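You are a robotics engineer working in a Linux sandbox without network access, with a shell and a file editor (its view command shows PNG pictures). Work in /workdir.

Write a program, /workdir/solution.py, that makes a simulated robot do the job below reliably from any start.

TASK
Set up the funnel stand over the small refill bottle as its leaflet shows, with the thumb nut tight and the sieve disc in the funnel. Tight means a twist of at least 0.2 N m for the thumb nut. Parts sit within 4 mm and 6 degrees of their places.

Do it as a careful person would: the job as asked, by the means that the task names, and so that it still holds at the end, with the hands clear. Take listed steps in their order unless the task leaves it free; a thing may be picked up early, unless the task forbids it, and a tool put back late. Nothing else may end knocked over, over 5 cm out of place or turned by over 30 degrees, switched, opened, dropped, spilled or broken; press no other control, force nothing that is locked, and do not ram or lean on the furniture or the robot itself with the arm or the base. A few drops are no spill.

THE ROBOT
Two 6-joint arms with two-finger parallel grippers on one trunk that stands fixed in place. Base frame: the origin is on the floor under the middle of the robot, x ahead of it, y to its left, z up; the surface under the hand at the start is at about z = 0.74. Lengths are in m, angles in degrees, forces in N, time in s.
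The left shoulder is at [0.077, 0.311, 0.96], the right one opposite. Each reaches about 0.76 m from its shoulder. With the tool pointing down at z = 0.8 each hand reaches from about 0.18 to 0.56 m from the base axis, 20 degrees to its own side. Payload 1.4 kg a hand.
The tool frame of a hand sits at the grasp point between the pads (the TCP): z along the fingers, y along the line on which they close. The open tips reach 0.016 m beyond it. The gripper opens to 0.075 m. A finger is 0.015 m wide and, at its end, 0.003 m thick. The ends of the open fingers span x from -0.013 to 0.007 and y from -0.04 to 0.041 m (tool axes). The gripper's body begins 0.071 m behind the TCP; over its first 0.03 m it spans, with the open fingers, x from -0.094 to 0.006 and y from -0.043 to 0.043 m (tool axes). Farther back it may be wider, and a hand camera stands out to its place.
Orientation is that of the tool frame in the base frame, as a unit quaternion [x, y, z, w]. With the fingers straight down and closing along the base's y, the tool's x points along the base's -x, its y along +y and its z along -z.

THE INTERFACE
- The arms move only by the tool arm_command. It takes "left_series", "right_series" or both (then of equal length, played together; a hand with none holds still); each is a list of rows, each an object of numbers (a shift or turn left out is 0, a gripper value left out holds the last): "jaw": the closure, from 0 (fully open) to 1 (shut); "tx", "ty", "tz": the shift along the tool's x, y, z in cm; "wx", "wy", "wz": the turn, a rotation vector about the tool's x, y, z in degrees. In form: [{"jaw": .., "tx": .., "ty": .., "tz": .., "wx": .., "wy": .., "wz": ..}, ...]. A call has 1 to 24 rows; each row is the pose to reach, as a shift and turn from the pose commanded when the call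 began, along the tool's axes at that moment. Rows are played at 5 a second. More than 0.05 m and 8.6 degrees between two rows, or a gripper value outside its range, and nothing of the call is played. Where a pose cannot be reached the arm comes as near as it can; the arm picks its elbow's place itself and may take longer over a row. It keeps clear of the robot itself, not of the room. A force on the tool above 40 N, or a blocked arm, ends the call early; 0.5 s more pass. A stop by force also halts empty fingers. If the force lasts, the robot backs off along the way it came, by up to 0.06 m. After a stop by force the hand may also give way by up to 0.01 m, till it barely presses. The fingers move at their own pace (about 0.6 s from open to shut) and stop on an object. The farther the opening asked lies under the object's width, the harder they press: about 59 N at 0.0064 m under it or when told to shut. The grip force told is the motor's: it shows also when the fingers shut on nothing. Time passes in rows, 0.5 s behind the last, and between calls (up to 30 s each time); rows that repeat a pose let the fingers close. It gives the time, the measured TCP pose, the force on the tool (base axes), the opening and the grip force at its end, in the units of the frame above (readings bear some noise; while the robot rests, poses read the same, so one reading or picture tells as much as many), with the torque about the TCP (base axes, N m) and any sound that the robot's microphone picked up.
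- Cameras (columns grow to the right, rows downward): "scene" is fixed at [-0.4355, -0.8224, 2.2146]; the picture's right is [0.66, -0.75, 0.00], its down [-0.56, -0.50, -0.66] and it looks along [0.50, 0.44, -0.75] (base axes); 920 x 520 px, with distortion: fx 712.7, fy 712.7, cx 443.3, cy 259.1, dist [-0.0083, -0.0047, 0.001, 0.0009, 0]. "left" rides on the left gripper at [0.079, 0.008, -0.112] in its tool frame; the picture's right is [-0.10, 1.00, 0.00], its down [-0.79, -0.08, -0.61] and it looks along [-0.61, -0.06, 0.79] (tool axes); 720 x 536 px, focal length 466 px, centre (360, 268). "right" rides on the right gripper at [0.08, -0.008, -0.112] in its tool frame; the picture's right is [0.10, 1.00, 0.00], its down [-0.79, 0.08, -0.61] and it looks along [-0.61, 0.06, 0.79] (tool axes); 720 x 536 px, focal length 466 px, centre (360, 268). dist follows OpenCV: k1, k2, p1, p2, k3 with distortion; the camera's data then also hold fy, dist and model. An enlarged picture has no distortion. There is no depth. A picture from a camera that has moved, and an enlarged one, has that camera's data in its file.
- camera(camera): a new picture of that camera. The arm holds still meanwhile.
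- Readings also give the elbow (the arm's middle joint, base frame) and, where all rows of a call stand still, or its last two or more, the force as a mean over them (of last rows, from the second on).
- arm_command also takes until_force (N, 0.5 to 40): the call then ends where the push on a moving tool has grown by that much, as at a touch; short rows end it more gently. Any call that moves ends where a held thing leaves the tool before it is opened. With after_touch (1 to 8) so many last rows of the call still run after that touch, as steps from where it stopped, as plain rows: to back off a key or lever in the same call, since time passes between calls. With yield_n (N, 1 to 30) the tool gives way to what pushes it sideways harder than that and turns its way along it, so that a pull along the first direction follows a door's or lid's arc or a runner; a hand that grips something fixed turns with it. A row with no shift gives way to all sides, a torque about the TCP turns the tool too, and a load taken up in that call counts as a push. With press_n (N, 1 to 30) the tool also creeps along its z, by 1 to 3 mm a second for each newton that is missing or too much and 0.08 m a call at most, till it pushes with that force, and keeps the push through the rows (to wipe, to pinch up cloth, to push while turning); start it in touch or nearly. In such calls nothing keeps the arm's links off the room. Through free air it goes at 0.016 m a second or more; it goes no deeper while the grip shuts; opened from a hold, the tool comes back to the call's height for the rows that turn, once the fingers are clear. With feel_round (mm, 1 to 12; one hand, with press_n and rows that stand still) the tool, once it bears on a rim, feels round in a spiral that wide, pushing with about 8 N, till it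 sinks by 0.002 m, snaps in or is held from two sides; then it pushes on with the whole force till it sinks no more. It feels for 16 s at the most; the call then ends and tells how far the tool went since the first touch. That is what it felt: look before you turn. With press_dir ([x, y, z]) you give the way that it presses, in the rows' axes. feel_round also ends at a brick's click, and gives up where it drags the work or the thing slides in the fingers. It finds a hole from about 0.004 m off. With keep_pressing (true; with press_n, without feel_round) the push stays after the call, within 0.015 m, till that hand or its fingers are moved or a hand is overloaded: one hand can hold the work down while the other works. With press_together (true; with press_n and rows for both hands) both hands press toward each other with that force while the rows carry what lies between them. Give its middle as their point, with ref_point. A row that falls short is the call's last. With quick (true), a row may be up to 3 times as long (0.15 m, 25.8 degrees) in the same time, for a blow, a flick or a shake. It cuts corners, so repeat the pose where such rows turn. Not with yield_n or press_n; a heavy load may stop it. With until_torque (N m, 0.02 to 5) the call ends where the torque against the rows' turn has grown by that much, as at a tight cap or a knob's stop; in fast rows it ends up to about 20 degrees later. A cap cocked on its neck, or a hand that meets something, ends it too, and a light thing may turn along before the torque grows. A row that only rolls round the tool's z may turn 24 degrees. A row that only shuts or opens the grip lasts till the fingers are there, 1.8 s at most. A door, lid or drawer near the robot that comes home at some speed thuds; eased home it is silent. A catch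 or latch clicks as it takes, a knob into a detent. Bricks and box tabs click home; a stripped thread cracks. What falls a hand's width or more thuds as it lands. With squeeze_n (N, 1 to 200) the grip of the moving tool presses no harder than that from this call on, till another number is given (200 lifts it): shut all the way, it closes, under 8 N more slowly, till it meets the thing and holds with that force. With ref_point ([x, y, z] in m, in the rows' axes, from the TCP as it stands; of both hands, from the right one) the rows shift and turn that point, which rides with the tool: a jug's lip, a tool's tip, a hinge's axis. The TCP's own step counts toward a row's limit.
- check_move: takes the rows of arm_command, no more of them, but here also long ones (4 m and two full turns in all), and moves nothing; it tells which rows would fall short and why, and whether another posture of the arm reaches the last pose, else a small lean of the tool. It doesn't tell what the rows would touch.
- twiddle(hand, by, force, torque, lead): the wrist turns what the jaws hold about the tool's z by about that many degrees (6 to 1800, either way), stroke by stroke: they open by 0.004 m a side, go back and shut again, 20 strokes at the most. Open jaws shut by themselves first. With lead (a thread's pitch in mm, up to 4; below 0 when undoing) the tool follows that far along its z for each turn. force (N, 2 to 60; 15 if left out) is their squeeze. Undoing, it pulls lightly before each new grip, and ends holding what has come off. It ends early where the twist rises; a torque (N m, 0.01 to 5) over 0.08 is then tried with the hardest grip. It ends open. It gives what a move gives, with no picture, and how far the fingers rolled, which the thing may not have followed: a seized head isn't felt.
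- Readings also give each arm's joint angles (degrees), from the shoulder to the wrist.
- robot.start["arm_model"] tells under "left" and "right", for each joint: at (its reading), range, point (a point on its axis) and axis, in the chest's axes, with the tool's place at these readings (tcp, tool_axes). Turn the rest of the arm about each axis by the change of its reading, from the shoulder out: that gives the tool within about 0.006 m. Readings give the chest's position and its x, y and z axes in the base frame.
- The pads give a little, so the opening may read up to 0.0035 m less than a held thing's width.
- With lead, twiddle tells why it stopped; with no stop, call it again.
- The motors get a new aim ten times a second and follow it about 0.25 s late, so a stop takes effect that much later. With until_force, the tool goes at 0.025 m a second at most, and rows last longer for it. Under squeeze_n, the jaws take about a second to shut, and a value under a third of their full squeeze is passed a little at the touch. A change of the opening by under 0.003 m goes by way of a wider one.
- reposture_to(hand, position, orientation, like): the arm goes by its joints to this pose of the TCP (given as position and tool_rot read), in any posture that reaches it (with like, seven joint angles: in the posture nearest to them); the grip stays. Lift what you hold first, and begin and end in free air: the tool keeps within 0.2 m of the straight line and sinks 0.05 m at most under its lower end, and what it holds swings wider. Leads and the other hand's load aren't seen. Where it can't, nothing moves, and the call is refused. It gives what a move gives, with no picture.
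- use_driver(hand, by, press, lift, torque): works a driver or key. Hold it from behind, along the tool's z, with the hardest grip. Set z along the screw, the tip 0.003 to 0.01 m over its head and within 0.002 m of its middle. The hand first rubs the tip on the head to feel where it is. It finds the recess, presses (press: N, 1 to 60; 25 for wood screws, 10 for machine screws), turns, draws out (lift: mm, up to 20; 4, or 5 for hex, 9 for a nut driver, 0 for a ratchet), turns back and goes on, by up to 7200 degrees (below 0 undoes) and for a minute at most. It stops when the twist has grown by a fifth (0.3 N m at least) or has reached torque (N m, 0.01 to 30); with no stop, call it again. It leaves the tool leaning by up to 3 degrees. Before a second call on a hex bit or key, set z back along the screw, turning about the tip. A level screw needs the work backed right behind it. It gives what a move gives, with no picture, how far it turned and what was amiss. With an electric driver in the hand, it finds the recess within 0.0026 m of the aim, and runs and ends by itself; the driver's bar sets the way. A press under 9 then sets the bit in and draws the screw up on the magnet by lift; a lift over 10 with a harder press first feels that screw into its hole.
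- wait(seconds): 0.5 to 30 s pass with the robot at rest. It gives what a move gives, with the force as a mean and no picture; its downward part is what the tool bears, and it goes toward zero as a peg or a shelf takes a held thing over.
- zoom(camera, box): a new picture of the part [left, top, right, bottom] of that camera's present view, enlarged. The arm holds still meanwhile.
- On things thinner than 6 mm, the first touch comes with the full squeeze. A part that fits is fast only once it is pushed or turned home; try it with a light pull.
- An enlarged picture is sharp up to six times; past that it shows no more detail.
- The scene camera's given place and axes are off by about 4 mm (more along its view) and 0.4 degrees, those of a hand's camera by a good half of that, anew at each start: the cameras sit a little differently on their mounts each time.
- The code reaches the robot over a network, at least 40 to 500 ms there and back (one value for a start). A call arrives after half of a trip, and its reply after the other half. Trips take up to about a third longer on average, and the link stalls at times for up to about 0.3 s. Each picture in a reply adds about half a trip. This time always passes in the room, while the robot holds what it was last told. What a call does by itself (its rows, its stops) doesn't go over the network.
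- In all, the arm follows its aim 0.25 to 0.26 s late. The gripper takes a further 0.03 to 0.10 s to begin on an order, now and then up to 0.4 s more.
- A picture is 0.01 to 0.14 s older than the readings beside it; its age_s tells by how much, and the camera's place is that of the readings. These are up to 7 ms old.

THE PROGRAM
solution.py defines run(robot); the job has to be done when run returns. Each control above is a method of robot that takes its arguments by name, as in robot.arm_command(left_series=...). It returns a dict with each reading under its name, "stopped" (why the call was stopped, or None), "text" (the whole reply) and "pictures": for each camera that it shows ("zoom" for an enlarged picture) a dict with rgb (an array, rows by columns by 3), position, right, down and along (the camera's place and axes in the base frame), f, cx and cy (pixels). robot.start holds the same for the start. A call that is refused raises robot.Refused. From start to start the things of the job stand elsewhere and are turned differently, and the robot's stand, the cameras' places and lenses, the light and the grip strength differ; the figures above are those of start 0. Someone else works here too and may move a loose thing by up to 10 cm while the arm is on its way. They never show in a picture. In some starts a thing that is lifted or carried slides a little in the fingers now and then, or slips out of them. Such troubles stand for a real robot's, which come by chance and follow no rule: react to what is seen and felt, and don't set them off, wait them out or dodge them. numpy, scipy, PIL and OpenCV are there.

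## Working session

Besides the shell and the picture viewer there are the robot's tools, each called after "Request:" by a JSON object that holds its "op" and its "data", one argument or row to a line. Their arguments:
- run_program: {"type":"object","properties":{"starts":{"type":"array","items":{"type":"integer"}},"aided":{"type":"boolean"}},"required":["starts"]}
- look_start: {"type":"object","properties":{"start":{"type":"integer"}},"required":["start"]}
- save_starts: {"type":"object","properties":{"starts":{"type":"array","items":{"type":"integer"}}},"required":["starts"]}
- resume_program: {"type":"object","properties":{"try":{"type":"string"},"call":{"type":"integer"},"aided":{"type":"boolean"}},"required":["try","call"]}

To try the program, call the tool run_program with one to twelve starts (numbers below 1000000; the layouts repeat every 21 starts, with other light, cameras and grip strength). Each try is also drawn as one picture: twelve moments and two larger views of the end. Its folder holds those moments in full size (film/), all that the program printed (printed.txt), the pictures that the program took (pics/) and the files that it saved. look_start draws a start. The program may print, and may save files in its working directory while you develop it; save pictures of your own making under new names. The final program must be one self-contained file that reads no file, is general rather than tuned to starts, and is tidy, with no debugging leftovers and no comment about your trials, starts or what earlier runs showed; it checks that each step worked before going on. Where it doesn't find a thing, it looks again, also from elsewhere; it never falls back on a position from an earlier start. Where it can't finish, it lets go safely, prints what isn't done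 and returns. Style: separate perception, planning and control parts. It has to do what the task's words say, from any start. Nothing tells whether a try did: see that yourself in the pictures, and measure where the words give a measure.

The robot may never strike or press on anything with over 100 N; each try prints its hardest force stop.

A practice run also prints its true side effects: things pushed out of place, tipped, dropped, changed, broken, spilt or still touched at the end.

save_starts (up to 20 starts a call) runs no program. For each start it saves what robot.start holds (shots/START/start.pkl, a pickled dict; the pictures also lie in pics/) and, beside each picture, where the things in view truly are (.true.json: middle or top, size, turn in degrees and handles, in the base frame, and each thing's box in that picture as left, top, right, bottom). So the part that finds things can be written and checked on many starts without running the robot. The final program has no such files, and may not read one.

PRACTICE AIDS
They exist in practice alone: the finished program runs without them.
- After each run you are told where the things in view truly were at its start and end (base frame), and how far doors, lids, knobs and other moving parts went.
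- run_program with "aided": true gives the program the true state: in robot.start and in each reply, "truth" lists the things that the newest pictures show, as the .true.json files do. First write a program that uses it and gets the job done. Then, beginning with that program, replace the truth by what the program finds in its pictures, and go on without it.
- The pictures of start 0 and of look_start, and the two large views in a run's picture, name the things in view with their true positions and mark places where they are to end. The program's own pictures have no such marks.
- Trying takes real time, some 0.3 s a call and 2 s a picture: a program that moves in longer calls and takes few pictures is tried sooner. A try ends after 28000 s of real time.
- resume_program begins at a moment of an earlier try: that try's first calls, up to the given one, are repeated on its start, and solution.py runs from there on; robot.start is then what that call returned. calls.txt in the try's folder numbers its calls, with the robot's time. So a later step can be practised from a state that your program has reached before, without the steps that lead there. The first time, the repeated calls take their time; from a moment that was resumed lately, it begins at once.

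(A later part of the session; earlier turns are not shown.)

```bash
cd /workdir; ls; wc -l dev/src/*; cat dev/build.sh; cat dev/dbg.py
```

```text
__pycache__
dev
layouts.json
pics
runs
shots
solution.py
start0
tmp
  221 dev/src/10_geometry.py
  269 dev/src/20_parts.py
  200 dev/src/30_vision.py
  106 dev/src/32_finding.py
  118 dev/src/35_rig.py
  159 dev/src/40_workplace.py
  157 dev/src/50_planning.py
   83 dev/src/52_looks.py
  167 dev/src/55_transfers.py
  117 dev/src/60_control.py
   73 dev/src/65_contact.py
  211 dev/src/70_handling.py
   66 dev/src/80_job.py
 1947 total
#!/bin/bash
# usage: dev/build.sh [extra files...]  -> solution.py and dev/sol.py
cd /workdir; cat dev/src/*.py > dev/sol.py; cat dev/sol.py "$@" > solution.py; python3 -m py_compile solution.py


# ---------------------------------------------------------------- development only
import pickle,time,json,os,traceback,builtins
np.set_printoptions(precision=1,suppress=True,linewidth=220)
U=np.array([1e3,1e3,1e3,1/DEG,1/DEG,1/DEG]);G={}
def log(*a):
    with open('log.txt','a') as f: builtins.print(f"[{G['r'].n} {G['r'].t:.0f}s]",*a,file=f)
def print(*a):
    log('PRINT',*a);builtins.print(f"[{G['r'].n}]",*a)
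class Spy:
    def __init__(s,robot): s.r=robot;s.start=robot.start;s.Refused=robot.Refused;s.n=0;s.t=0;s.last=robot.start;s.truth={};s.seen={}
    def __getattr__(s,k):
        def f(**kw):
            r=getattr(s.r,k)(**kw);s.n+=1;s.last=r;s.t=r.get('time',s.t)
            for t in r.get('truth',[]):
                key=t['name'].split()[-1];old=s.truth.get(key);s.truth[key]=t;s.seen[key]=s.n
                held=[a.load.part.name.split()[-1] for a in G['h'].arms.values() if a.load] if 'h' in G else []
                if old and key not in held and key not in G.get('busy',()) and norm(np.subtract(old['centre'],t['centre']))>.003: log('   MOVED',key,old['centre'],'->',t['centre'],'tilt',t['tilt'],'yaw',old['yaw'],t['yaw'])
            odd=[l for l in r['text'].split('\n') if l.strip() and not l.startswith(('left_','right_','chest','time')) and 'allow a turn' not in l]
            if odd and k in('arm_command','wait'): log('   TEXT',odd)
            return r
        return f
    def tr(s,p):
        n=p.name.split()[-1];t=s.truth.get(n);return f"T{'' if s.seen.get(n,0)>s.n-4 else '(old)'}:{t['centre']} y{t['yaw']} t{t['tilt']}" if t else ''
NPIC=[0]
def draw(view,items,tag='',screens=()):
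    im=np.ascontiguousarray(view.rgb[:,:,::-1])
    for (sh,T),col in zip(items,[(0,255,0),(255,0,255),(255,255,0),(0,255,255)]*5):
        for p in Outline(sh,T,view,[s for s in list(screens)+items if s[0] is not sh]).pixels: cv2.circle(im,(int(p[0]*8),int(p[1]*8)),7,col,-1,cv2.LINE_AA,3)
    NPIC[0]+=1;cv2.putText(im,f'{NPIC[0]} {tag}',(3,18),0,0.6,(0,0,255),2);cv2.imwrite(f'd{NPIC[0]:03d}.jpg',im);return f'd{NPIC[0]}'
FITS=[];_fit=fit
def fit(shape,guess,views,*a,**k):
    f=_fit(shape,guess,views,*a,**k);FITS.append((shape,views[0],f));del FITS[:-40];return f
def wrap(owner,name,before=None,after=None):
    old=owner[name] if isinstance(owner,dict) else getattr(owner,name)
    def new(*a,**k):
        st=before(*a,**k) if before else None;r=old(*a,**k)
        if after: after(st,r,*a,**k)
        return r
    owner.__setitem__(name,new) if isinstance(owner,dict) else setattr(owner,name,new)
def sf(f): return f'{f.score:.2f}/{f.share:.2f}'
def rel(p,T,ref):
    e=gap(p.nearest(T,ref),ref);R=ref[:3,:3];return np.r_[R.T@e[:3],R.T@e[3:]]*U
def a_exam(old,r,w,p,v):
    T=w.loose.get(p);fs=[f for sh,_,f in FITS[-2:]]
    log(' examine',p.name,*map(sf,fs),'NONE' if T is None else ('at',(T[:3,3]*1e3).round().tolist(),'tilt',round(angle_between(T[:3,2],Z)/DEG),'d',(gap(p.nearest(T,old),old)*U).round(1).tolist()),G['r'].tr(p),draw(v,[(p.shape,fs[0].frame if T is None else T)],'exam '+p.name,w.screens()))
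wrap(Workplace,'examine',lambda w,p,v:w.loose.get(p),a_exam)
def a_rev(old,r,w,v,*a):
    for p,T in old.items():
        if p not in w.loose: log('  review LOST',p.name,draw(v,[(p.shape,T)],'lost',w.screens()))
        elif not p.near(w.loose[p],T,8,6): log('  review moved',p.name,gap(p.nearest(w.loose[p],T),T)*U,G['r'].tr(p),draw(v,[(p.shape,w.loose[p])],'moved',w.screens()))
wrap(Workplace,'review',lambda w,*a:dict(w.loose),a_rev)
def b_load(w,a): FITS.clear();return a.load.frame
def a_load(old,v,w,a): log(' load',[sf(f) for _,_,f in FITS],gap(a.load.frame,old)*U,'w',round(a.width*1e3,1),draw(v,[(a.load.part.shape,a.held)],'load'))
wrap(Workplace,'check_load',b_load,a_load)
def a_gauge(_,r,w,p,exp,rec,views,*a):
    for (_,v,an),(_,_,f) in zip(FITS[::2],FITS[1::2]):
        home=w.things[rec];drift=rec.nearest(an.frame,home)@inv(home)
        log('    ',v.camera,sf(an),sf(f),rel(p,inv(drift)@f.frame,exp),draw(v,[(p.shape,f.frame),(rec.shape,an.frame)],v.camera+' '+p.name))
    log(' gauge',p.name,rel(p,r[0],exp),'sd %.1f'%(r[1]*1e3),G['r'].tr(p))
wrap(Workplace,'gauge',lambda *a:FITS.clear(),a_gauge)
def a_find(old,r,w,p,views,*a):
    if len(views)>1: log('  find',p.name,len(views),r and (w.loose[p][:3,3]*1e3).round(),r and round(angle_between(w.loose[p][:3,2],Z)/DEG),G['r'].tr(p))
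wrap(Workplace,'find',None,a_find)
wrap(Workplace,'sight_base',None,lambda _,r,w,v:log('  base',v.camera,r,sf(FITS[-1][2]) if FITS else ''))
def b_take(h,p,t):
    G['busy']=[p.name.split()[-1]];log('TAKE',p.name,t.side,p.grips.index(t.grip),'lean',round(np.arcsin(-(t.start@t.hold)[2,0])/DEG),'cost %.1f'%t.cost,'->',t.berth.seat.receiver.name if t.berth.seat.receiver else (t.berth.frame[:3,3].round(2),round(angle_between(t.berth.frame[:3,2],Z)/DEG)))
wrap(Handling,'take',b_take)
def a_carry(_,r,a,frames,**k):
    if 'berth' in G and a.load: log('     carry',len(frames),rel(a.load.part,a.held,G['berth'].frame),'M %.2f'%a.torque[2],'w %.1f'%(a.width*1e3),r or '')
wrap(Arm,'carry',None,a_carry)
wrap(globals(),'descend',None,lambda _,r,a,f,hs:log('     descended',rel(a.load.part,a.held,shifted(f,hs[-1]*MM*Z)),'lead',a.lead*U))
wrap(Handling,'insert',lambda h,a,b:G.update(berth=b),lambda _,r,*a:log(' insert',r))
wrap(globals(),'screw_down',lambda a,f,x,y:log(' screw',round(x/DEG),round(y/DEG)),lambda _,r,*a:log(' screwed',r))
def b_grip(a,w,*x):
    if w==0 and not a.load: G['pre']=a.tool
def a_grip(_,r,a,w,*x):
    if w==0 and not a.load: log(' grip w %.1f'%(a.width*1e3),'miss',G.get('miss'),'shift',gap(a.tool,G['pre'])*U)
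wrap(Arm,'grip',b_grip,a_grip)
wrap(Arm,'settle',None,lambda _,r,a,goal,*x:G.update(miss=(goal[:3,:3].T@-a.miss(goal)[:3]*1e3).round(1)))
PARTS={p.name:p for p in THINGS}
class Pk(pickle.Pickler):
    def persistent_id(s,o):
        if isinstance(o,Part): return 'P'+o.name
        if isinstance(o,Spy): return 'R'
        if isinstance(o,type) and globals().get(o.__name__) is o and o.__module__==Part.__module__: return 'C'+o.__name__
def save(job):
    cams=job.place.cameras;job.place.cameras=None
    with open(f"job{G['r'].n}.pkl",'wb') as f: Pk(f).dump((job.handling,{k:v for k,v in vars(job).items() if k not in('handling','place','arms')}))
    job.place.cameras=cams
def load(robot,path):
    class Un(pickle.Unpickler):
        def persistent_load(s,k): return robot if k=='R' else PARTS[k[1:]] if k[0]=='P' else globals()[k[1:]]
    return Un(open(path,'rb')).load()
def b_move(job):
    G['h']=job.handling;G['busy']=();log('MOVE cpu %.0f'%time.process_time());save(job)
wrap(Job,'move',b_move)
_run=run
def run(robot):
    G['r']=Spy(robot)
    try: _run(G['r'])
    except Exception: print(traceback.format_exc()[-700:])
    builtins.print('calls',G['r'].n,'time %.0f'%G['r'].t,'cpu %.0f'%time.process_time())
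```

```bash
cd /workdir; cat dev/src/10_geometry.py dev/src/20_parts.py
```

```text
"""Set up the funnel stand over the refill bottle, in the order of its leaflet.

Perception fits the known shapes of the kit to the cameras' pictures. Planning chooses hands, holds,
routes and places to look from. Control moves the soft arms and seats the parts with a light touch.
The job at the end ties these together; it looks before each grasp and after each release.
"""
import itertools
from dataclasses import dataclass, replace

import cv2
import numpy as np
from numpy.linalg import inv, norm
from scipy.spatial.transform import Rotation

MM = 1e-3
DEG = np.pi / 180
TABLE = 0.74
X, Y, Z = np.eye(3)


class Setback(Exception):
    """A step did not work out. It may be tried again."""


# ======================================================================================
# Geometry: poses are 4 x 4 matrices, small changes of pose are (shift, rotation vector)
# ======================================================================================

def turn(vector):
    vector = np.asarray(vector, float)
    return Rotation.from_rotvec(vector.reshape(-1, 3)).as_matrix().reshape(vector.shape + (3,))


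def turn_vector(rotation):
    return Rotation.from_matrix(rotation).as_rotvec()


def pose(place=(0, 0, 0), rotation=np.eye(3)):
    place = np.asarray(place, float)
    frame = np.zeros(np.broadcast_shapes(place.shape[:-1], rotation.shape[:-2]) + (4, 4))
    frame[..., :3, :3], frame[..., :3, 3], frame[..., 3, 3] = rotation, place, 1
    return frame


def spin(angle):
    return pose(rotation=turn(np.multiply.outer(angle, Z)))


def shifted(frame, shift):
    return pose(shift) @ frame


def nudged(frame, change):
    return pose(frame[:3, 3] + change[..., :3], turn(change[..., 3:]) @ frame[:3, :3])


def gap(frame, origin):
    """The change that takes origin to frame."""
    return np.r_[frame[:3, 3] - origin[:3, 3], turn_vector(frame[:3, :3] @ origin[:3, :3].T)]


def carry(frame, points):
    """Points given in a frame (or in each of many), expressed outside it."""
    points = np.asarray(points, float)
    moved = np.atleast_2d(points) @ np.swapaxes(frame[..., :3, :3], -1, -2) + frame[..., None, :3, 3]
    return moved[..., 0, :] if points.ndim == 1 else moved


def unit(vectors):
    return vectors / (norm(vectors, axis=-1, keepdims=True) + 1e-15)


def dot(a, b):
    return (a * b).sum(-1)


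def angle_between(a, b):
    return np.arccos(np.clip(dot(unit(a), unit(b)), -1, 1))


def both(rotation):
    """A rotation that acts on both halves of a change of pose."""
    return np.kron(np.eye(2), rotation)


def belief(shifts_mm, turns_deg, axes=np.eye(3)):
    """The information matrix of a pose that is known this well along and about the axes."""
    spread = np.r_[np.ones(3) * shifts_mm * MM, np.ones(3) * turns_deg * DEG]
    return both(axes) @ np.diag(spread ** -2) @ both(axes).T


def loosened(information, floor):
    """Information after an error that is known as well as floor has been added."""
    return information - information @ np.linalg.solve(information + floor, information)


def seen_at(information, lever):
    """Information about a pose, for a point of the same body from which lever leads to its origin."""
    transport = np.eye(6)
    transport[:3, 3:] = np.cross(np.eye(3), lever).T
    return transport.T @ information @ transport


def pivoted(frame, point, vector):
    return pose(point, turn(vector)) @ pose(-point) @ frame


def tool_turn(yaw, lean):
    """Tool axes with level closing line, the fingers leaning from straight down toward yaw."""
    return turn(np.multiply.outer(yaw, Z)) @ turn(np.multiply.outer(-lean, Y)) @ np.diag([-1., 1, -1])


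def straight(start, end, step=0.02, step_angle=5 * DEG):
    """Evenly spaced poses after start, up to end."""
    change = gap(end, start)
    count = int(max(1, np.ceil(norm(change[:3]) / step), np.ceil(norm(change[3:]) / step_angle)))
    return nudged(start, np.outer(np.arange(1, count + 1) / count, change))


# ======================================================================================
# Shapes: surfaces whose edges can be looked for in pictures (sizes in mm)
# ======================================================================================

def turned(profile, x=0, sides=40):
    """A round surface. Rows: radius, height, rounding, how plainly that edge shows."""
    angles = np.arange(sides) * 2 * np.pi / sides
    circle = np.c_[np.cos(angles), np.sin(angles)] / np.cos(np.pi / sides)
    rings = [np.c_[circle * r + (x, 0), np.full(sides, z)] for r, z, *_ in profile]
    return np.array(rings) * MM, [row[2:] for row in profile], (0, 0)


def squared(profile, x=0, rounding=0, y=0):
    """A four-sided surface. Rows: half length, half width, height, rounding, plainness."""
    corners = np.array([[1, 1], [-1, 1], [-1, -1], [1, -1]])
    rings = [np.c_[corners * (a, b) + (x, y), np.full(4, z)] for a, b, z, *_ in profile]
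    return np.array(rings) * MM, [row[3:] for row in profile], (rounding, 1)


def block(half_x, half_y, bottom, top, x=0, rounding=0, foot=1, y=0):
    return squared([(0, 0, bottom, 0, 0), (half_x, half_y, bottom, rounding, foot),
                    (half_x, half_y, top, rounding, 1), (0, 0, top, 0, 0)], x, rounding, y)


def spread_along(starts, ends, step):
    """Points spread over line segments, as the segment's number and the share of its length."""
    counts = np.maximum(1, np.round(norm(ends - starts, axis=1) / step)).astype(int)
    rank = np.arange(counts.sum()) - np.repeat(np.cumsum(counts) - counts, counts)
    return np.repeat(np.arange(len(counts)), counts), (rank + 0.5) / np.repeat(counts, counts)


class Shape:
    """A solid. An edge with a plainness below zero counts only against the background."""

    def __init__(self, *surfaces):
        faces, edges = [], []
        for rings, ring_marks, side_marks in surfaces:
            following = np.roll(rings, -1, 1)
            quads = np.stack([rings[:-1], following[:-1], following[1:], rings[1:]], 2)
            normals = unit(np.cross(quads[:, :, 2] - quads[:, :, 0], quads[:, :, 3] - quads[:, :, 1]))
            faces.append(quads.reshape(-1, 4, 3))
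            ones = np.ones((rings.shape[1], 1))
            for i in range(len(rings) - 1):
                if i:
                    edges.append(np.hstack([rings[i], following[i], normals[i - 1], normals[i], ones * ring_marks[i]]))
                if rings[i, 0, 2] != rings[i + 1, 0, 2]:
                    edges.append(np.hstack([rings[i], rings[i + 1], normals[i], np.roll(normals[i], 1, 0),
                                            ones * side_marks]))
        self.faces, self.edges = np.concatenate(faces), np.vstack(edges)
        corners = self.faces.reshape(-1, 3)
        self.middle = (corners.min(0) + corners.max(0)) / 2
        self.radius = norm(corners - self.middle, axis=1).max()

    def facing(self, eye):
        """The faces that are turned toward eye, as seen from there, and their normals."""
        faces = self.faces - eye
        normals = np.cross(faces[:, 2] - faces[:, 0], faces[:, 3] - faces[:, 1])
        front = dot(normals, faces[:, 0]) < 0
        return faces[front], normals[front]

    def contour(self, eye, step):
        """Points on the edges that show from eye, with their directions and weights."""
        sight = eye - (self.edges[:, :3] + self.edges[:, 3:6]) / 2
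        first, second = dot(self.edges[:, 6:9], sight), dot(self.edges[:, 9:12], sight)
        outer = first * second < 0
        shown = outer | ((self.edges[:, 13] > 0) & (first > 0) & (second > 0))
        edges, outer = self.edges[shown], outer[shown]
        which, share = spread_along(edges[:, :3], edges[:, 3:6], step)
        start, end, side_a, side_b, marks = np.split(edges[which], [3, 6, 9, 12], 1)
        outer, rounding, plainness = outer[which], marks[:, :1] * MM, marks[:, 1]
        sharp, along = start + (end - start) * share[:, None], unit(end - start)
        outward, grazing = unit(side_a + side_b), unit(np.cross(along, eye - sharp))
        outward[outer] = (grazing * np.sign(dot(grazing, outward))[:, None])[outer]
        points = sharp + rounding * (outward - (side_a + side_b) / (1 + dot(side_a, side_b))[:, None])
        weights = np.where(outer, np.where(plainness < 0, -plainness, np.maximum(plainness, 0.7)), 0.7 * plainness)
        seen = ~self.hides(eye, sharp)
        return points[seen], along[seen], weights[seen]

    def hides(self, eye, points):
        rays = points - eye
        hidden = norm(np.cross(unit(rays), self.middle - eye), axis=1) < self.radius
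        if hidden.any():
            rays, (faces, normals) = rays[hidden], self.facing(eye)
            behind = (rays - 0.3 * MM * unit(rays)) @ normals.T < dot(normals, faces[:, 0])
            for i in range(4):
                behind &= rays @ np.cross(faces[:, i], faces[:, (i + 1) % 4]).T <= 0
            hidden[hidden] = behind.any(1)
        return hidden


class Lines:
    """Edges that show from any side, such as print."""

    def __init__(self, *lines):
        self.starts = np.vstack([line[:-1] for line in lines]) * MM
        self.ends = np.vstack([line[1:] for line in lines]) * MM
        self.middle = self.starts.mean(0)

    def contour(self, eye, step):
        which, share = spread_along(self.starts, self.ends, step)
        span = (self.ends - self.starts)[which]
        return self.starts[which] + span * share[:, None], unit(span), np.ones(len(which))


# ======================================================================================
# The kit (sizes in mm, each part's frame at the middle of its foot)
# ======================================================================================

@dataclass(frozen=True)
class Grip:
    """A place where the pads can take a part."""
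    point: tuple            # between the pads, in the part's frame
    width: float
    opening: float
    depth: float = 11       # how far that point lies beyond the TCP
    yaws: tuple = (0,)      # directions across the closing line, degrees
    cost: float = 0


@dataclass(eq=False)
class Part:
    name: str
    shape: Shape
    bulk: list              # rounded prisms: x, bottom, top, half length, half width, corner radius
    colour: tuple           # ranges of red to green, blue to green and brightness: logarithms, the table is 0
    patch: Shape = None     # what has that colour, if not all of it
    order: int = 1          # it looks alike after a turn by 360 / order degrees; 0 if it is round
    rests: tuple = ((0, 0),)    # ways to lie on the table: tilt about y in degrees, height of its frame
    layovers: tuple = ((0, 0),)     # ways to put it down there
    grips: tuple = ()
    squeeze: float = 200

    @property
    def girth(self):
        return max(half_x for _, _, _, half_x, _, _ in self.bulk) * MM

    def twins(self, count=24):
        count = self.order or count
        return spin(np.arange(count) * 2 * np.pi / count)

    def nearest(self, frame, like):
        """The pose that looks like frame and is turned most as like is."""
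        between = frame[:3, :3].T @ like[:3, :3]
        angle = np.arctan2(between[1, 0] - between[0, 1], between[0, 0] + between[1, 1])
        if self.order:
            angle = np.round(angle * self.order / 2 / np.pi) * 2 * np.pi / self.order
        return frame @ spin(angle)

    def near(self, frame, like, distance_mm, angle_deg):
        change = gap(self.nearest(frame, like), like)
        return norm(change[:3]) < distance_mm * MM and norm(change[3:]) < angle_deg * DEG

    def lying(self, rest, step):
        """Its distinct poses in one way of resting, in turns of step, with its coloured middle over the origin."""
        tilt, height = rest
        frame = pose([0, 0, TABLE + height * MM], turn(tilt * DEG * Y))
        frame[:2, 3] -= carry(frame, (self.patch or self.shape).middle)[:2]
        period = 2 * np.pi if tilt % 180 else 2 * np.pi / self.order if self.order else step
        return spin(np.arange(0, period - step / 2, step)) @ frame


def drum(radius, bottom, top, x=0):
    return x, bottom, top, radius, radius, radius


def brick(half_x, half_y, bottom, top, x=0):
    return x, bottom, top, half_x, half_y, 0


BLUE = (-0.6, -0.09), (0.18, 0.7), (-2.5, -0.3)
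PALE = (-0.12, -0.005), (0.045, 0.22), (-0.9, 0.5)

BASE = Part(
    "base",
    Shape(block(95, 55, 1.5, 18, rounding=3, foot=-0.3),
          turned([(33.2, 17, 0, 0), (33.2, 18, 0, 0.3), (33.2, 22, 0, 1), (29.8, 22, 0, 1), (29.8, 18, 0, 0.3),
                  (29.8, 17, 0, 0)], 35),
          squared([(13.2, 13.2, 17, 0, 0), (13.2, 13.2, 18, 0, 0.3), (13.2, 13.2, 68, 0.3, 1), (8.3, 8.3, 68, 0, 1),
                   (8.3, 8.3, 18, 0, 0), (0, 0, 18, 0, 0)], -60, 0.3)),
    [brick(95, 55, 0, 18), drum(33.2, 18, 22, 35), brick(13.2, 13.2, 18, 68, -60)], BLUE)

PLAN_VIEW = block(34.5, 60, -1, 0.2, 50, y=-102)
LEAFLET = Part(
    "leaflet", Shape(block(150.5, 210.5, -2, 0, 154.5, foot=0), PLAN_VIEW),
    [brick(153, 212, -60, 0, 153)], BLUE, Shape(PLAN_VIEW), rests=((-61.3, 0),))

HOLDER = Part(
    "holder",
    Shape(block(85, 40, 0, 14, rounding=2, foot=-0.3),
          squared([(17, 17, 13, 0, 0), (17, 17, 14, 0, 0.5), (17, 17, 40, 0.5, 1), (9.3, 9.3, 40, 0, 0.5),
                   (9.3, 9.3, 14, 0, 0), (0, 0, 14, 0, 0)], 50, 0.5),
          turned([(30, 13, 0, 0), (30, 14, 0, 1), (30, 80, 0.5, 1), (25, 80, 0.5, 1), (25, 15, 0, 0),
                  (0, 15, 0, 0)], -40)),
    [brick(85, 40, 0, 14), brick(17, 17, 14, 40, 50), drum(30, 14, 80, -40)],
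    ((0.09, 0.32), (-0.36, -0.06), (-2.5, -0.3)),
    Shape(block(47, 40, 7, 14, 38), block(38, 5, 7, 14, -47, y=35), block(38, 5, 7, 14, -47, y=-35)))

CUP = Part(
    "drip cup",
    Shape(turned([(0, 0, 0, 0), (29, 0, 1, -0.4), (29, 18, 0.4, 1), (25.8, 18, 0.4, 1), (25.8, 3, 0, 0.5),
                  (0, 3, 0, 0)])),
    [drum(29, 0, 18)], PALE,
    order=0, rests=((0, 0), (180, 18), (90, 29)), layovers=((0, 0), (90, 29)),
    grips=(Grip((0, 0, 14.5), 58, 75), Grip((0, 0, 5), 58, 75, cost=1)), squeeze=40)

BOTTLE = Part(
    "bottle",
    Shape(turned([(0, 0, 0, 0), (25, 0, 4, -0.4), (25, 29.6, 0, 1.5), (25, 36, 0, 1.5), (25, 62.9, 0, 1.5),
                  (25, 69.3, 0, 1.5), (25, 85, 0, 0), (12.5, 105.5, 0, 0), (12.5, 125, 0.3, 0.6), (11.3, 125, 0, 0),
                  (11.3, 100, 0, 0), (0, 100, 0, 0)])),
    [drum(25, 0, 90), drum(20, 90, 102), drum(12.5, 102, 125)], ((-0.7, -0.1), (-0.5, 0.04), (-2, -0.3)),
    Shape(*(turned([(25, z, 0, 0), (25, z + 6.4, 0, 0)]) for z in (29.6, 62.9))),
    order=0, rests=((0, 0), (90, 25)),
    grips=(Grip((0, 0, 72), 50, 75, 4), Grip((0, 0, 116), 25, 55, 8, cost=0.6)), squeeze=40)

POST = Part(
    "post",
    Shape(block(8, 8, 0, 162, rounding=0.4), block(4.9, 4.9, 161, 173.5, rounding=1),
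          turned([(3, 172, 0, 0), (3, 190, 1.5, 0), (0, 190, 0, 0)], sides=16)),
    [brick(8, 8, 0, 162), brick(5, 5, 162, 190)], ((-0.1, 0.09), (-0.07, 0.16), (-1, -0.12)),
    order=4, rests=((90, 8),), layovers=((90, 8),),
    grips=(Grip((0, 0, 120), 16, 46, 4), Grip((0, 0, 145), 16, 46, 4, cost=0.3), Grip((0, 0, 120), 16, 46, 13, cost=1)))

RING_ARM = Part(
    "ring arm",
    Shape(squared([(5.5, 5.5, 1, 0, 0), (5.5, 5.5, 0, 0, 0.5), (13, 13, 0, 0.5, -0.5), (13, 13, 12, 0.5, 1),
                   (5.5, 5.5, 12, 0, 1), (5.5, 5.5, 1, 0, 0)], rounding=0.5),
          block(27, 7.8, 0, 12, 37, 0.5, -0.5),
          turned([(25.4, 1, 0, 0), (25.4, 0, 0, -0.7), (34, 0, 0.5, -0.5), (34, 12, 0.5, 1), (25.4, 12, 0.5, 1),
                  (25.4, 1, 0, 0)], 95)),
    [brick(13, 13, 0, 12), brick(27, 7.8, 0, 12, 37), drum(34, 0, 12, 95)], ((-0.12, 0.08), (-0.05, 0.24), (-3, -0.6)),
    grips=(Grip((35, 0, 11), 15.6, 40, yaws=(0, 180)),
           Grip((95, 0, 11), 68, 75, yaws=(0, 25, 50, 130, 155, 180, 205, 230, 310, 335), cost=1)))

NUT = Part(
    "thumb nut",
    Shape(turned([(0, 0, 0, 0), (8, 0, 0, 0), (8, 4, 0, 0), (13.3, 4, 0, -0.7), (13.3, 14, 0, 1), (3.25, 14, 0, 1),
                  (3.25, 1, 0, 0), (0, 1, 0, 0)], sides=24)),
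    [drum(13.3, 0, 14)], ((-0.06, 0.33), (-1.6, -0.38), (-2.5, 0.3)),
    order=0, rests=((0, 0), (180, 14), (90, 13.3)), layovers=((0, 0), (90, 13.3)),
    grips=(Grip((0, 0, 11), 26.6, 48), Grip((0, 0, 6), 26.6, 48, 13, cost=1)))

FUNNEL = Part(
    "funnel",
    Shape(turned([(0, 0, 0, 0), (4.9, 0, 0.5, -0.5), (6.4, 30, 0, 0), (24, 62.5, 0, 0), (29, 62.5, 0.5, -1),
                  (29, 79, 0.4, 1), (26.3, 79, 0.4, 1), (26.3, 64.5, 0, 0.3), (21.4, 64.5, 0, 0.6), (21.4, 62.5, 0, 0),
                  (3, 32, 0, 0), (0, 32, 0, 0)])),
    [drum(6.4, 0, 33), drum(13, 33, 44), drum(21, 44, 58), drum(29, 58, 79)], ((0.34, 1.5), (-2, -0.08), (-2.5, 0)),
    order=0, rests=((0, 0), (180, 79), (69, 4.6)), layovers=((69, 4.6), (90, 29), (103, 46)),
    grips=(Grip((0, 0, 73), 58, 75), Grip((0, 0, 67), 58, 75, cost=1)), squeeze=40)

SIEVE = Part(
    "sieve disc",
    Shape(turned([(0, 0, 0, 0), (25, 0, 0.8, -0.4), (25, 3.8, 0.8, 1), (22.1, 3.8, 0, 1), (6, 3.8, 0, 0.3),
                  (6, 30, 2, 0), (0, 30, 0, 0)])),
    [drum(25, 0, 4), drum(6, 4, 30)], PALE,
    order=0, rests=((0, 0), (126, 22.5)), grips=(Grip((0, 0, 24), 12, 36),), squeeze=40)


@dataclass(frozen=True)
class Seat:
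    """A part's place in or on another one."""
    receiver: Part
    x: float                # in the frame of the base or the holder
    z: float
    entry: float            # how far over its place the part comes into the receiver
    stroke: float = 0       # how many degrees it is turned there, either way


# The leaflet's steps, in their order.
STAND_SEATS = {CUP: Seat(BASE, 35, 18, 4), BOTTLE: Seat(CUP, 35, 21, 15), POST: Seat(BASE, -60, 18, 50),
               RING_ARM: Seat(POST, -60, 180, 28), NUT: Seat(POST, -60, 192, 16, 40),
               FUNNEL: Seat(RING_ARM, 35, 129.5, 62.5), SIEVE: Seat(FUNNEL, 35, 194, 14.5)}
HOLDER_SEATS = {POST: Seat(HOLDER, 50, 14, 26), FUNNEL: Seat(HOLDER, -40, 17.5, 62.5)}
THINGS = (BASE, LEAFLET, HOLDER, POST, BOTTLE, FUNNEL, RING_ARM, NUT, CUP, SIEVE)


@dataclass(eq=False)
class Berth:
    """A pose in which a part may be left: on a seat, or else on the table."""
    frame: np.ndarray
    seat: Seat = Seat(None, 0, 0, 0)

    @property
    def hover(self):
        """The height from which the part is lowered, and to which it is lifted out."""
        return max(self.seat.entry + 20, 30) * MM


# ======================================================================================
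# The robot's build
# ======================================================================================

SIDES = {"left": 1, "right": -1}
OPEN = 0.075
UPPER_ARM, FOREARM, WRIST_LINK, ELBOW_KINK = 0.264, 0.2522, 0.074, 13.76 * DEG
WRIST = np.array([-0.044, 0, -0.1663])
LOWEST_JOINTS = np.array([-145, -88, 20, -88, -88, -118]) * DEG
HIGHEST_JOINTS = np.array([145, 118, 175, 88, 88, 118]) * DEG
STIFFNESS = np.array([80, 80, 80, 10, 10, 10])      # N m per radian
FRICTION = np.array([0.12, 0.36, 0.28, 0.26, 0.16, 0.15]) * DEG     # how far a moving joint trails its aim


def other(side):
    return "right" if side == "left" else "left"


def shoulder(side):
    return np.array([0.06, 0.3 * SIDES[side], 0.96])


def joints_for(side, tool):
    """Joint angles for one or many tool poses; out of reach, the arm is stretched toward them."""
    wrist = carry(tool, WRIST) - shoulder(side)
    swing = np.arctan2(wrist[..., 1], wrist[..., 0])
    out, across, _ = np.moveaxis(turn(np.multiply.outer(swing, Z)), -1, 0)
    tool_x, tool_z = tool[..., :3, 0], tool[..., :3, 2]
    aside = np.clip(dot(tool_z, across), -1, 1)
    link = unit(tool_z - aside[..., None] * across)
    inward = np.cross(across, link)
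    roll = np.arctan2(dot(np.cross(inward, tool_x), tool_z), dot(inward, tool_x))
    end = wrist - WRIST_LINK * link
    reach, rise = dot(end, out) - 0.02, end[..., 2]
    bend = np.arccos(np.clip((reach ** 2 + rise ** 2 - UPPER_ARM ** 2 - FOREARM ** 2) / (2 * UPPER_ARM * FOREARM), -1, 1))
    lift = np.arctan2(reach, rise) - np.arctan2(FOREARM * np.sin(bend), UPPER_ARM + FOREARM * np.cos(bend))
    pitch = np.arctan2(dot(link, out), link[..., 2]) % (2 * np.pi) - lift - bend - ELBOW_KINK
    return np.stack([swing, lift, bend + ELBOW_KINK, pitch, np.arcsin(aside), roll], -1)


def chain(side, joints):
    """A point on each joint's axis, the axes and the tool's pose, for one or many postures."""
    _, lift, elbow, pitch, aside, roll = np.moveaxis(joints[..., None], -2, 0)
    out, across, up = np.moveaxis(turn(np.multiply.outer(joints[..., 0], Z)), -1, 0)
    upper, fore, link = (np.sin(a) * out + np.cos(a) * up for a in (lift, lift + elbow - ELBOW_KINK, lift + elbow + pitch))
    steps = [0 * out, 0.02 * out, UPPER_ARM * upper, FOREARM * fore, WRIST_LINK * link, 0 * out]
    points = shoulder(side) + np.cumsum(np.stack(steps, -2), -2)
    outward = np.cross(link, across)
    tool_z = np.cos(aside) * link + np.sin(aside) * across
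    tool_x = -np.cos(roll) * outward - np.sin(roll) * np.cross(tool_z, outward)
    rotation = np.stack([tool_x, np.cross(tool_z, tool_x), tool_z], -1)
    axes = np.stack([up, across, across, across, outward, tool_z], -2)
    return points, axes, pose(points[..., 5, :] - rotation @ WRIST, rotation)


def weight_torques(points, axes, tool):
    """About what the arm's own weight puts on each joint."""
    centres = (points[..., 1:5, :] + points[..., 2:, :]) / 2
    centres = np.concatenate([centres, carry(tool, [[-0.04, 0, -0.09]])], -2)
    borne = np.triu(np.ones((6, 5)), -1) * [1, 1, 0.4, 0.35, 0.6] * 9.81
    return dot(axes, np.cross(Z, borne @ centres - borne.sum(1)[:, None] * points))


def joint_margin(joints):
    return np.minimum(joints - LOWEST_JOINTS, HIGHEST_JOINTS - joints).min(-1)


def finger_edges(width):
    edge = np.array([[8.7, 18, -44.2], [8.5, 6.2, -15.6], [6.5, 2.6, 14], [6.5, 0, 14], [-5.1, 0, 14],
                     [-21.8, 0, -7.2], [-38.3, 0, -34.2]]) + Y * width / MM / 2
    return Lines(edge, edge * [1, -1, 1])


def hand_shape(width):
    """The hand, a little too large, for telling what it hides."""
    surfaces = [block(52, 75, -105, -61, -44), block(34, 34, -205, -105, -44)]
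    for sign in (1, -1):
        rings = np.array([[[8, -1, z], [8, thick, z], [back, thick, z], [back, -1, z]] if thick else [[0, 0, z]] * 4
                          for thick, z, back in ((0, -66, 0), (25, -66, -62), (25, -55, -54), (8, -15, -29),
                                                 (3, 15, -7), (0, 15, 0))]) * MM + Y * width / 2
        surfaces.append((rings[:, ::sign] * [1, sign, 1], [(0, 0)] * 6, (0, 0)))
    return Shape(*surfaces)
```

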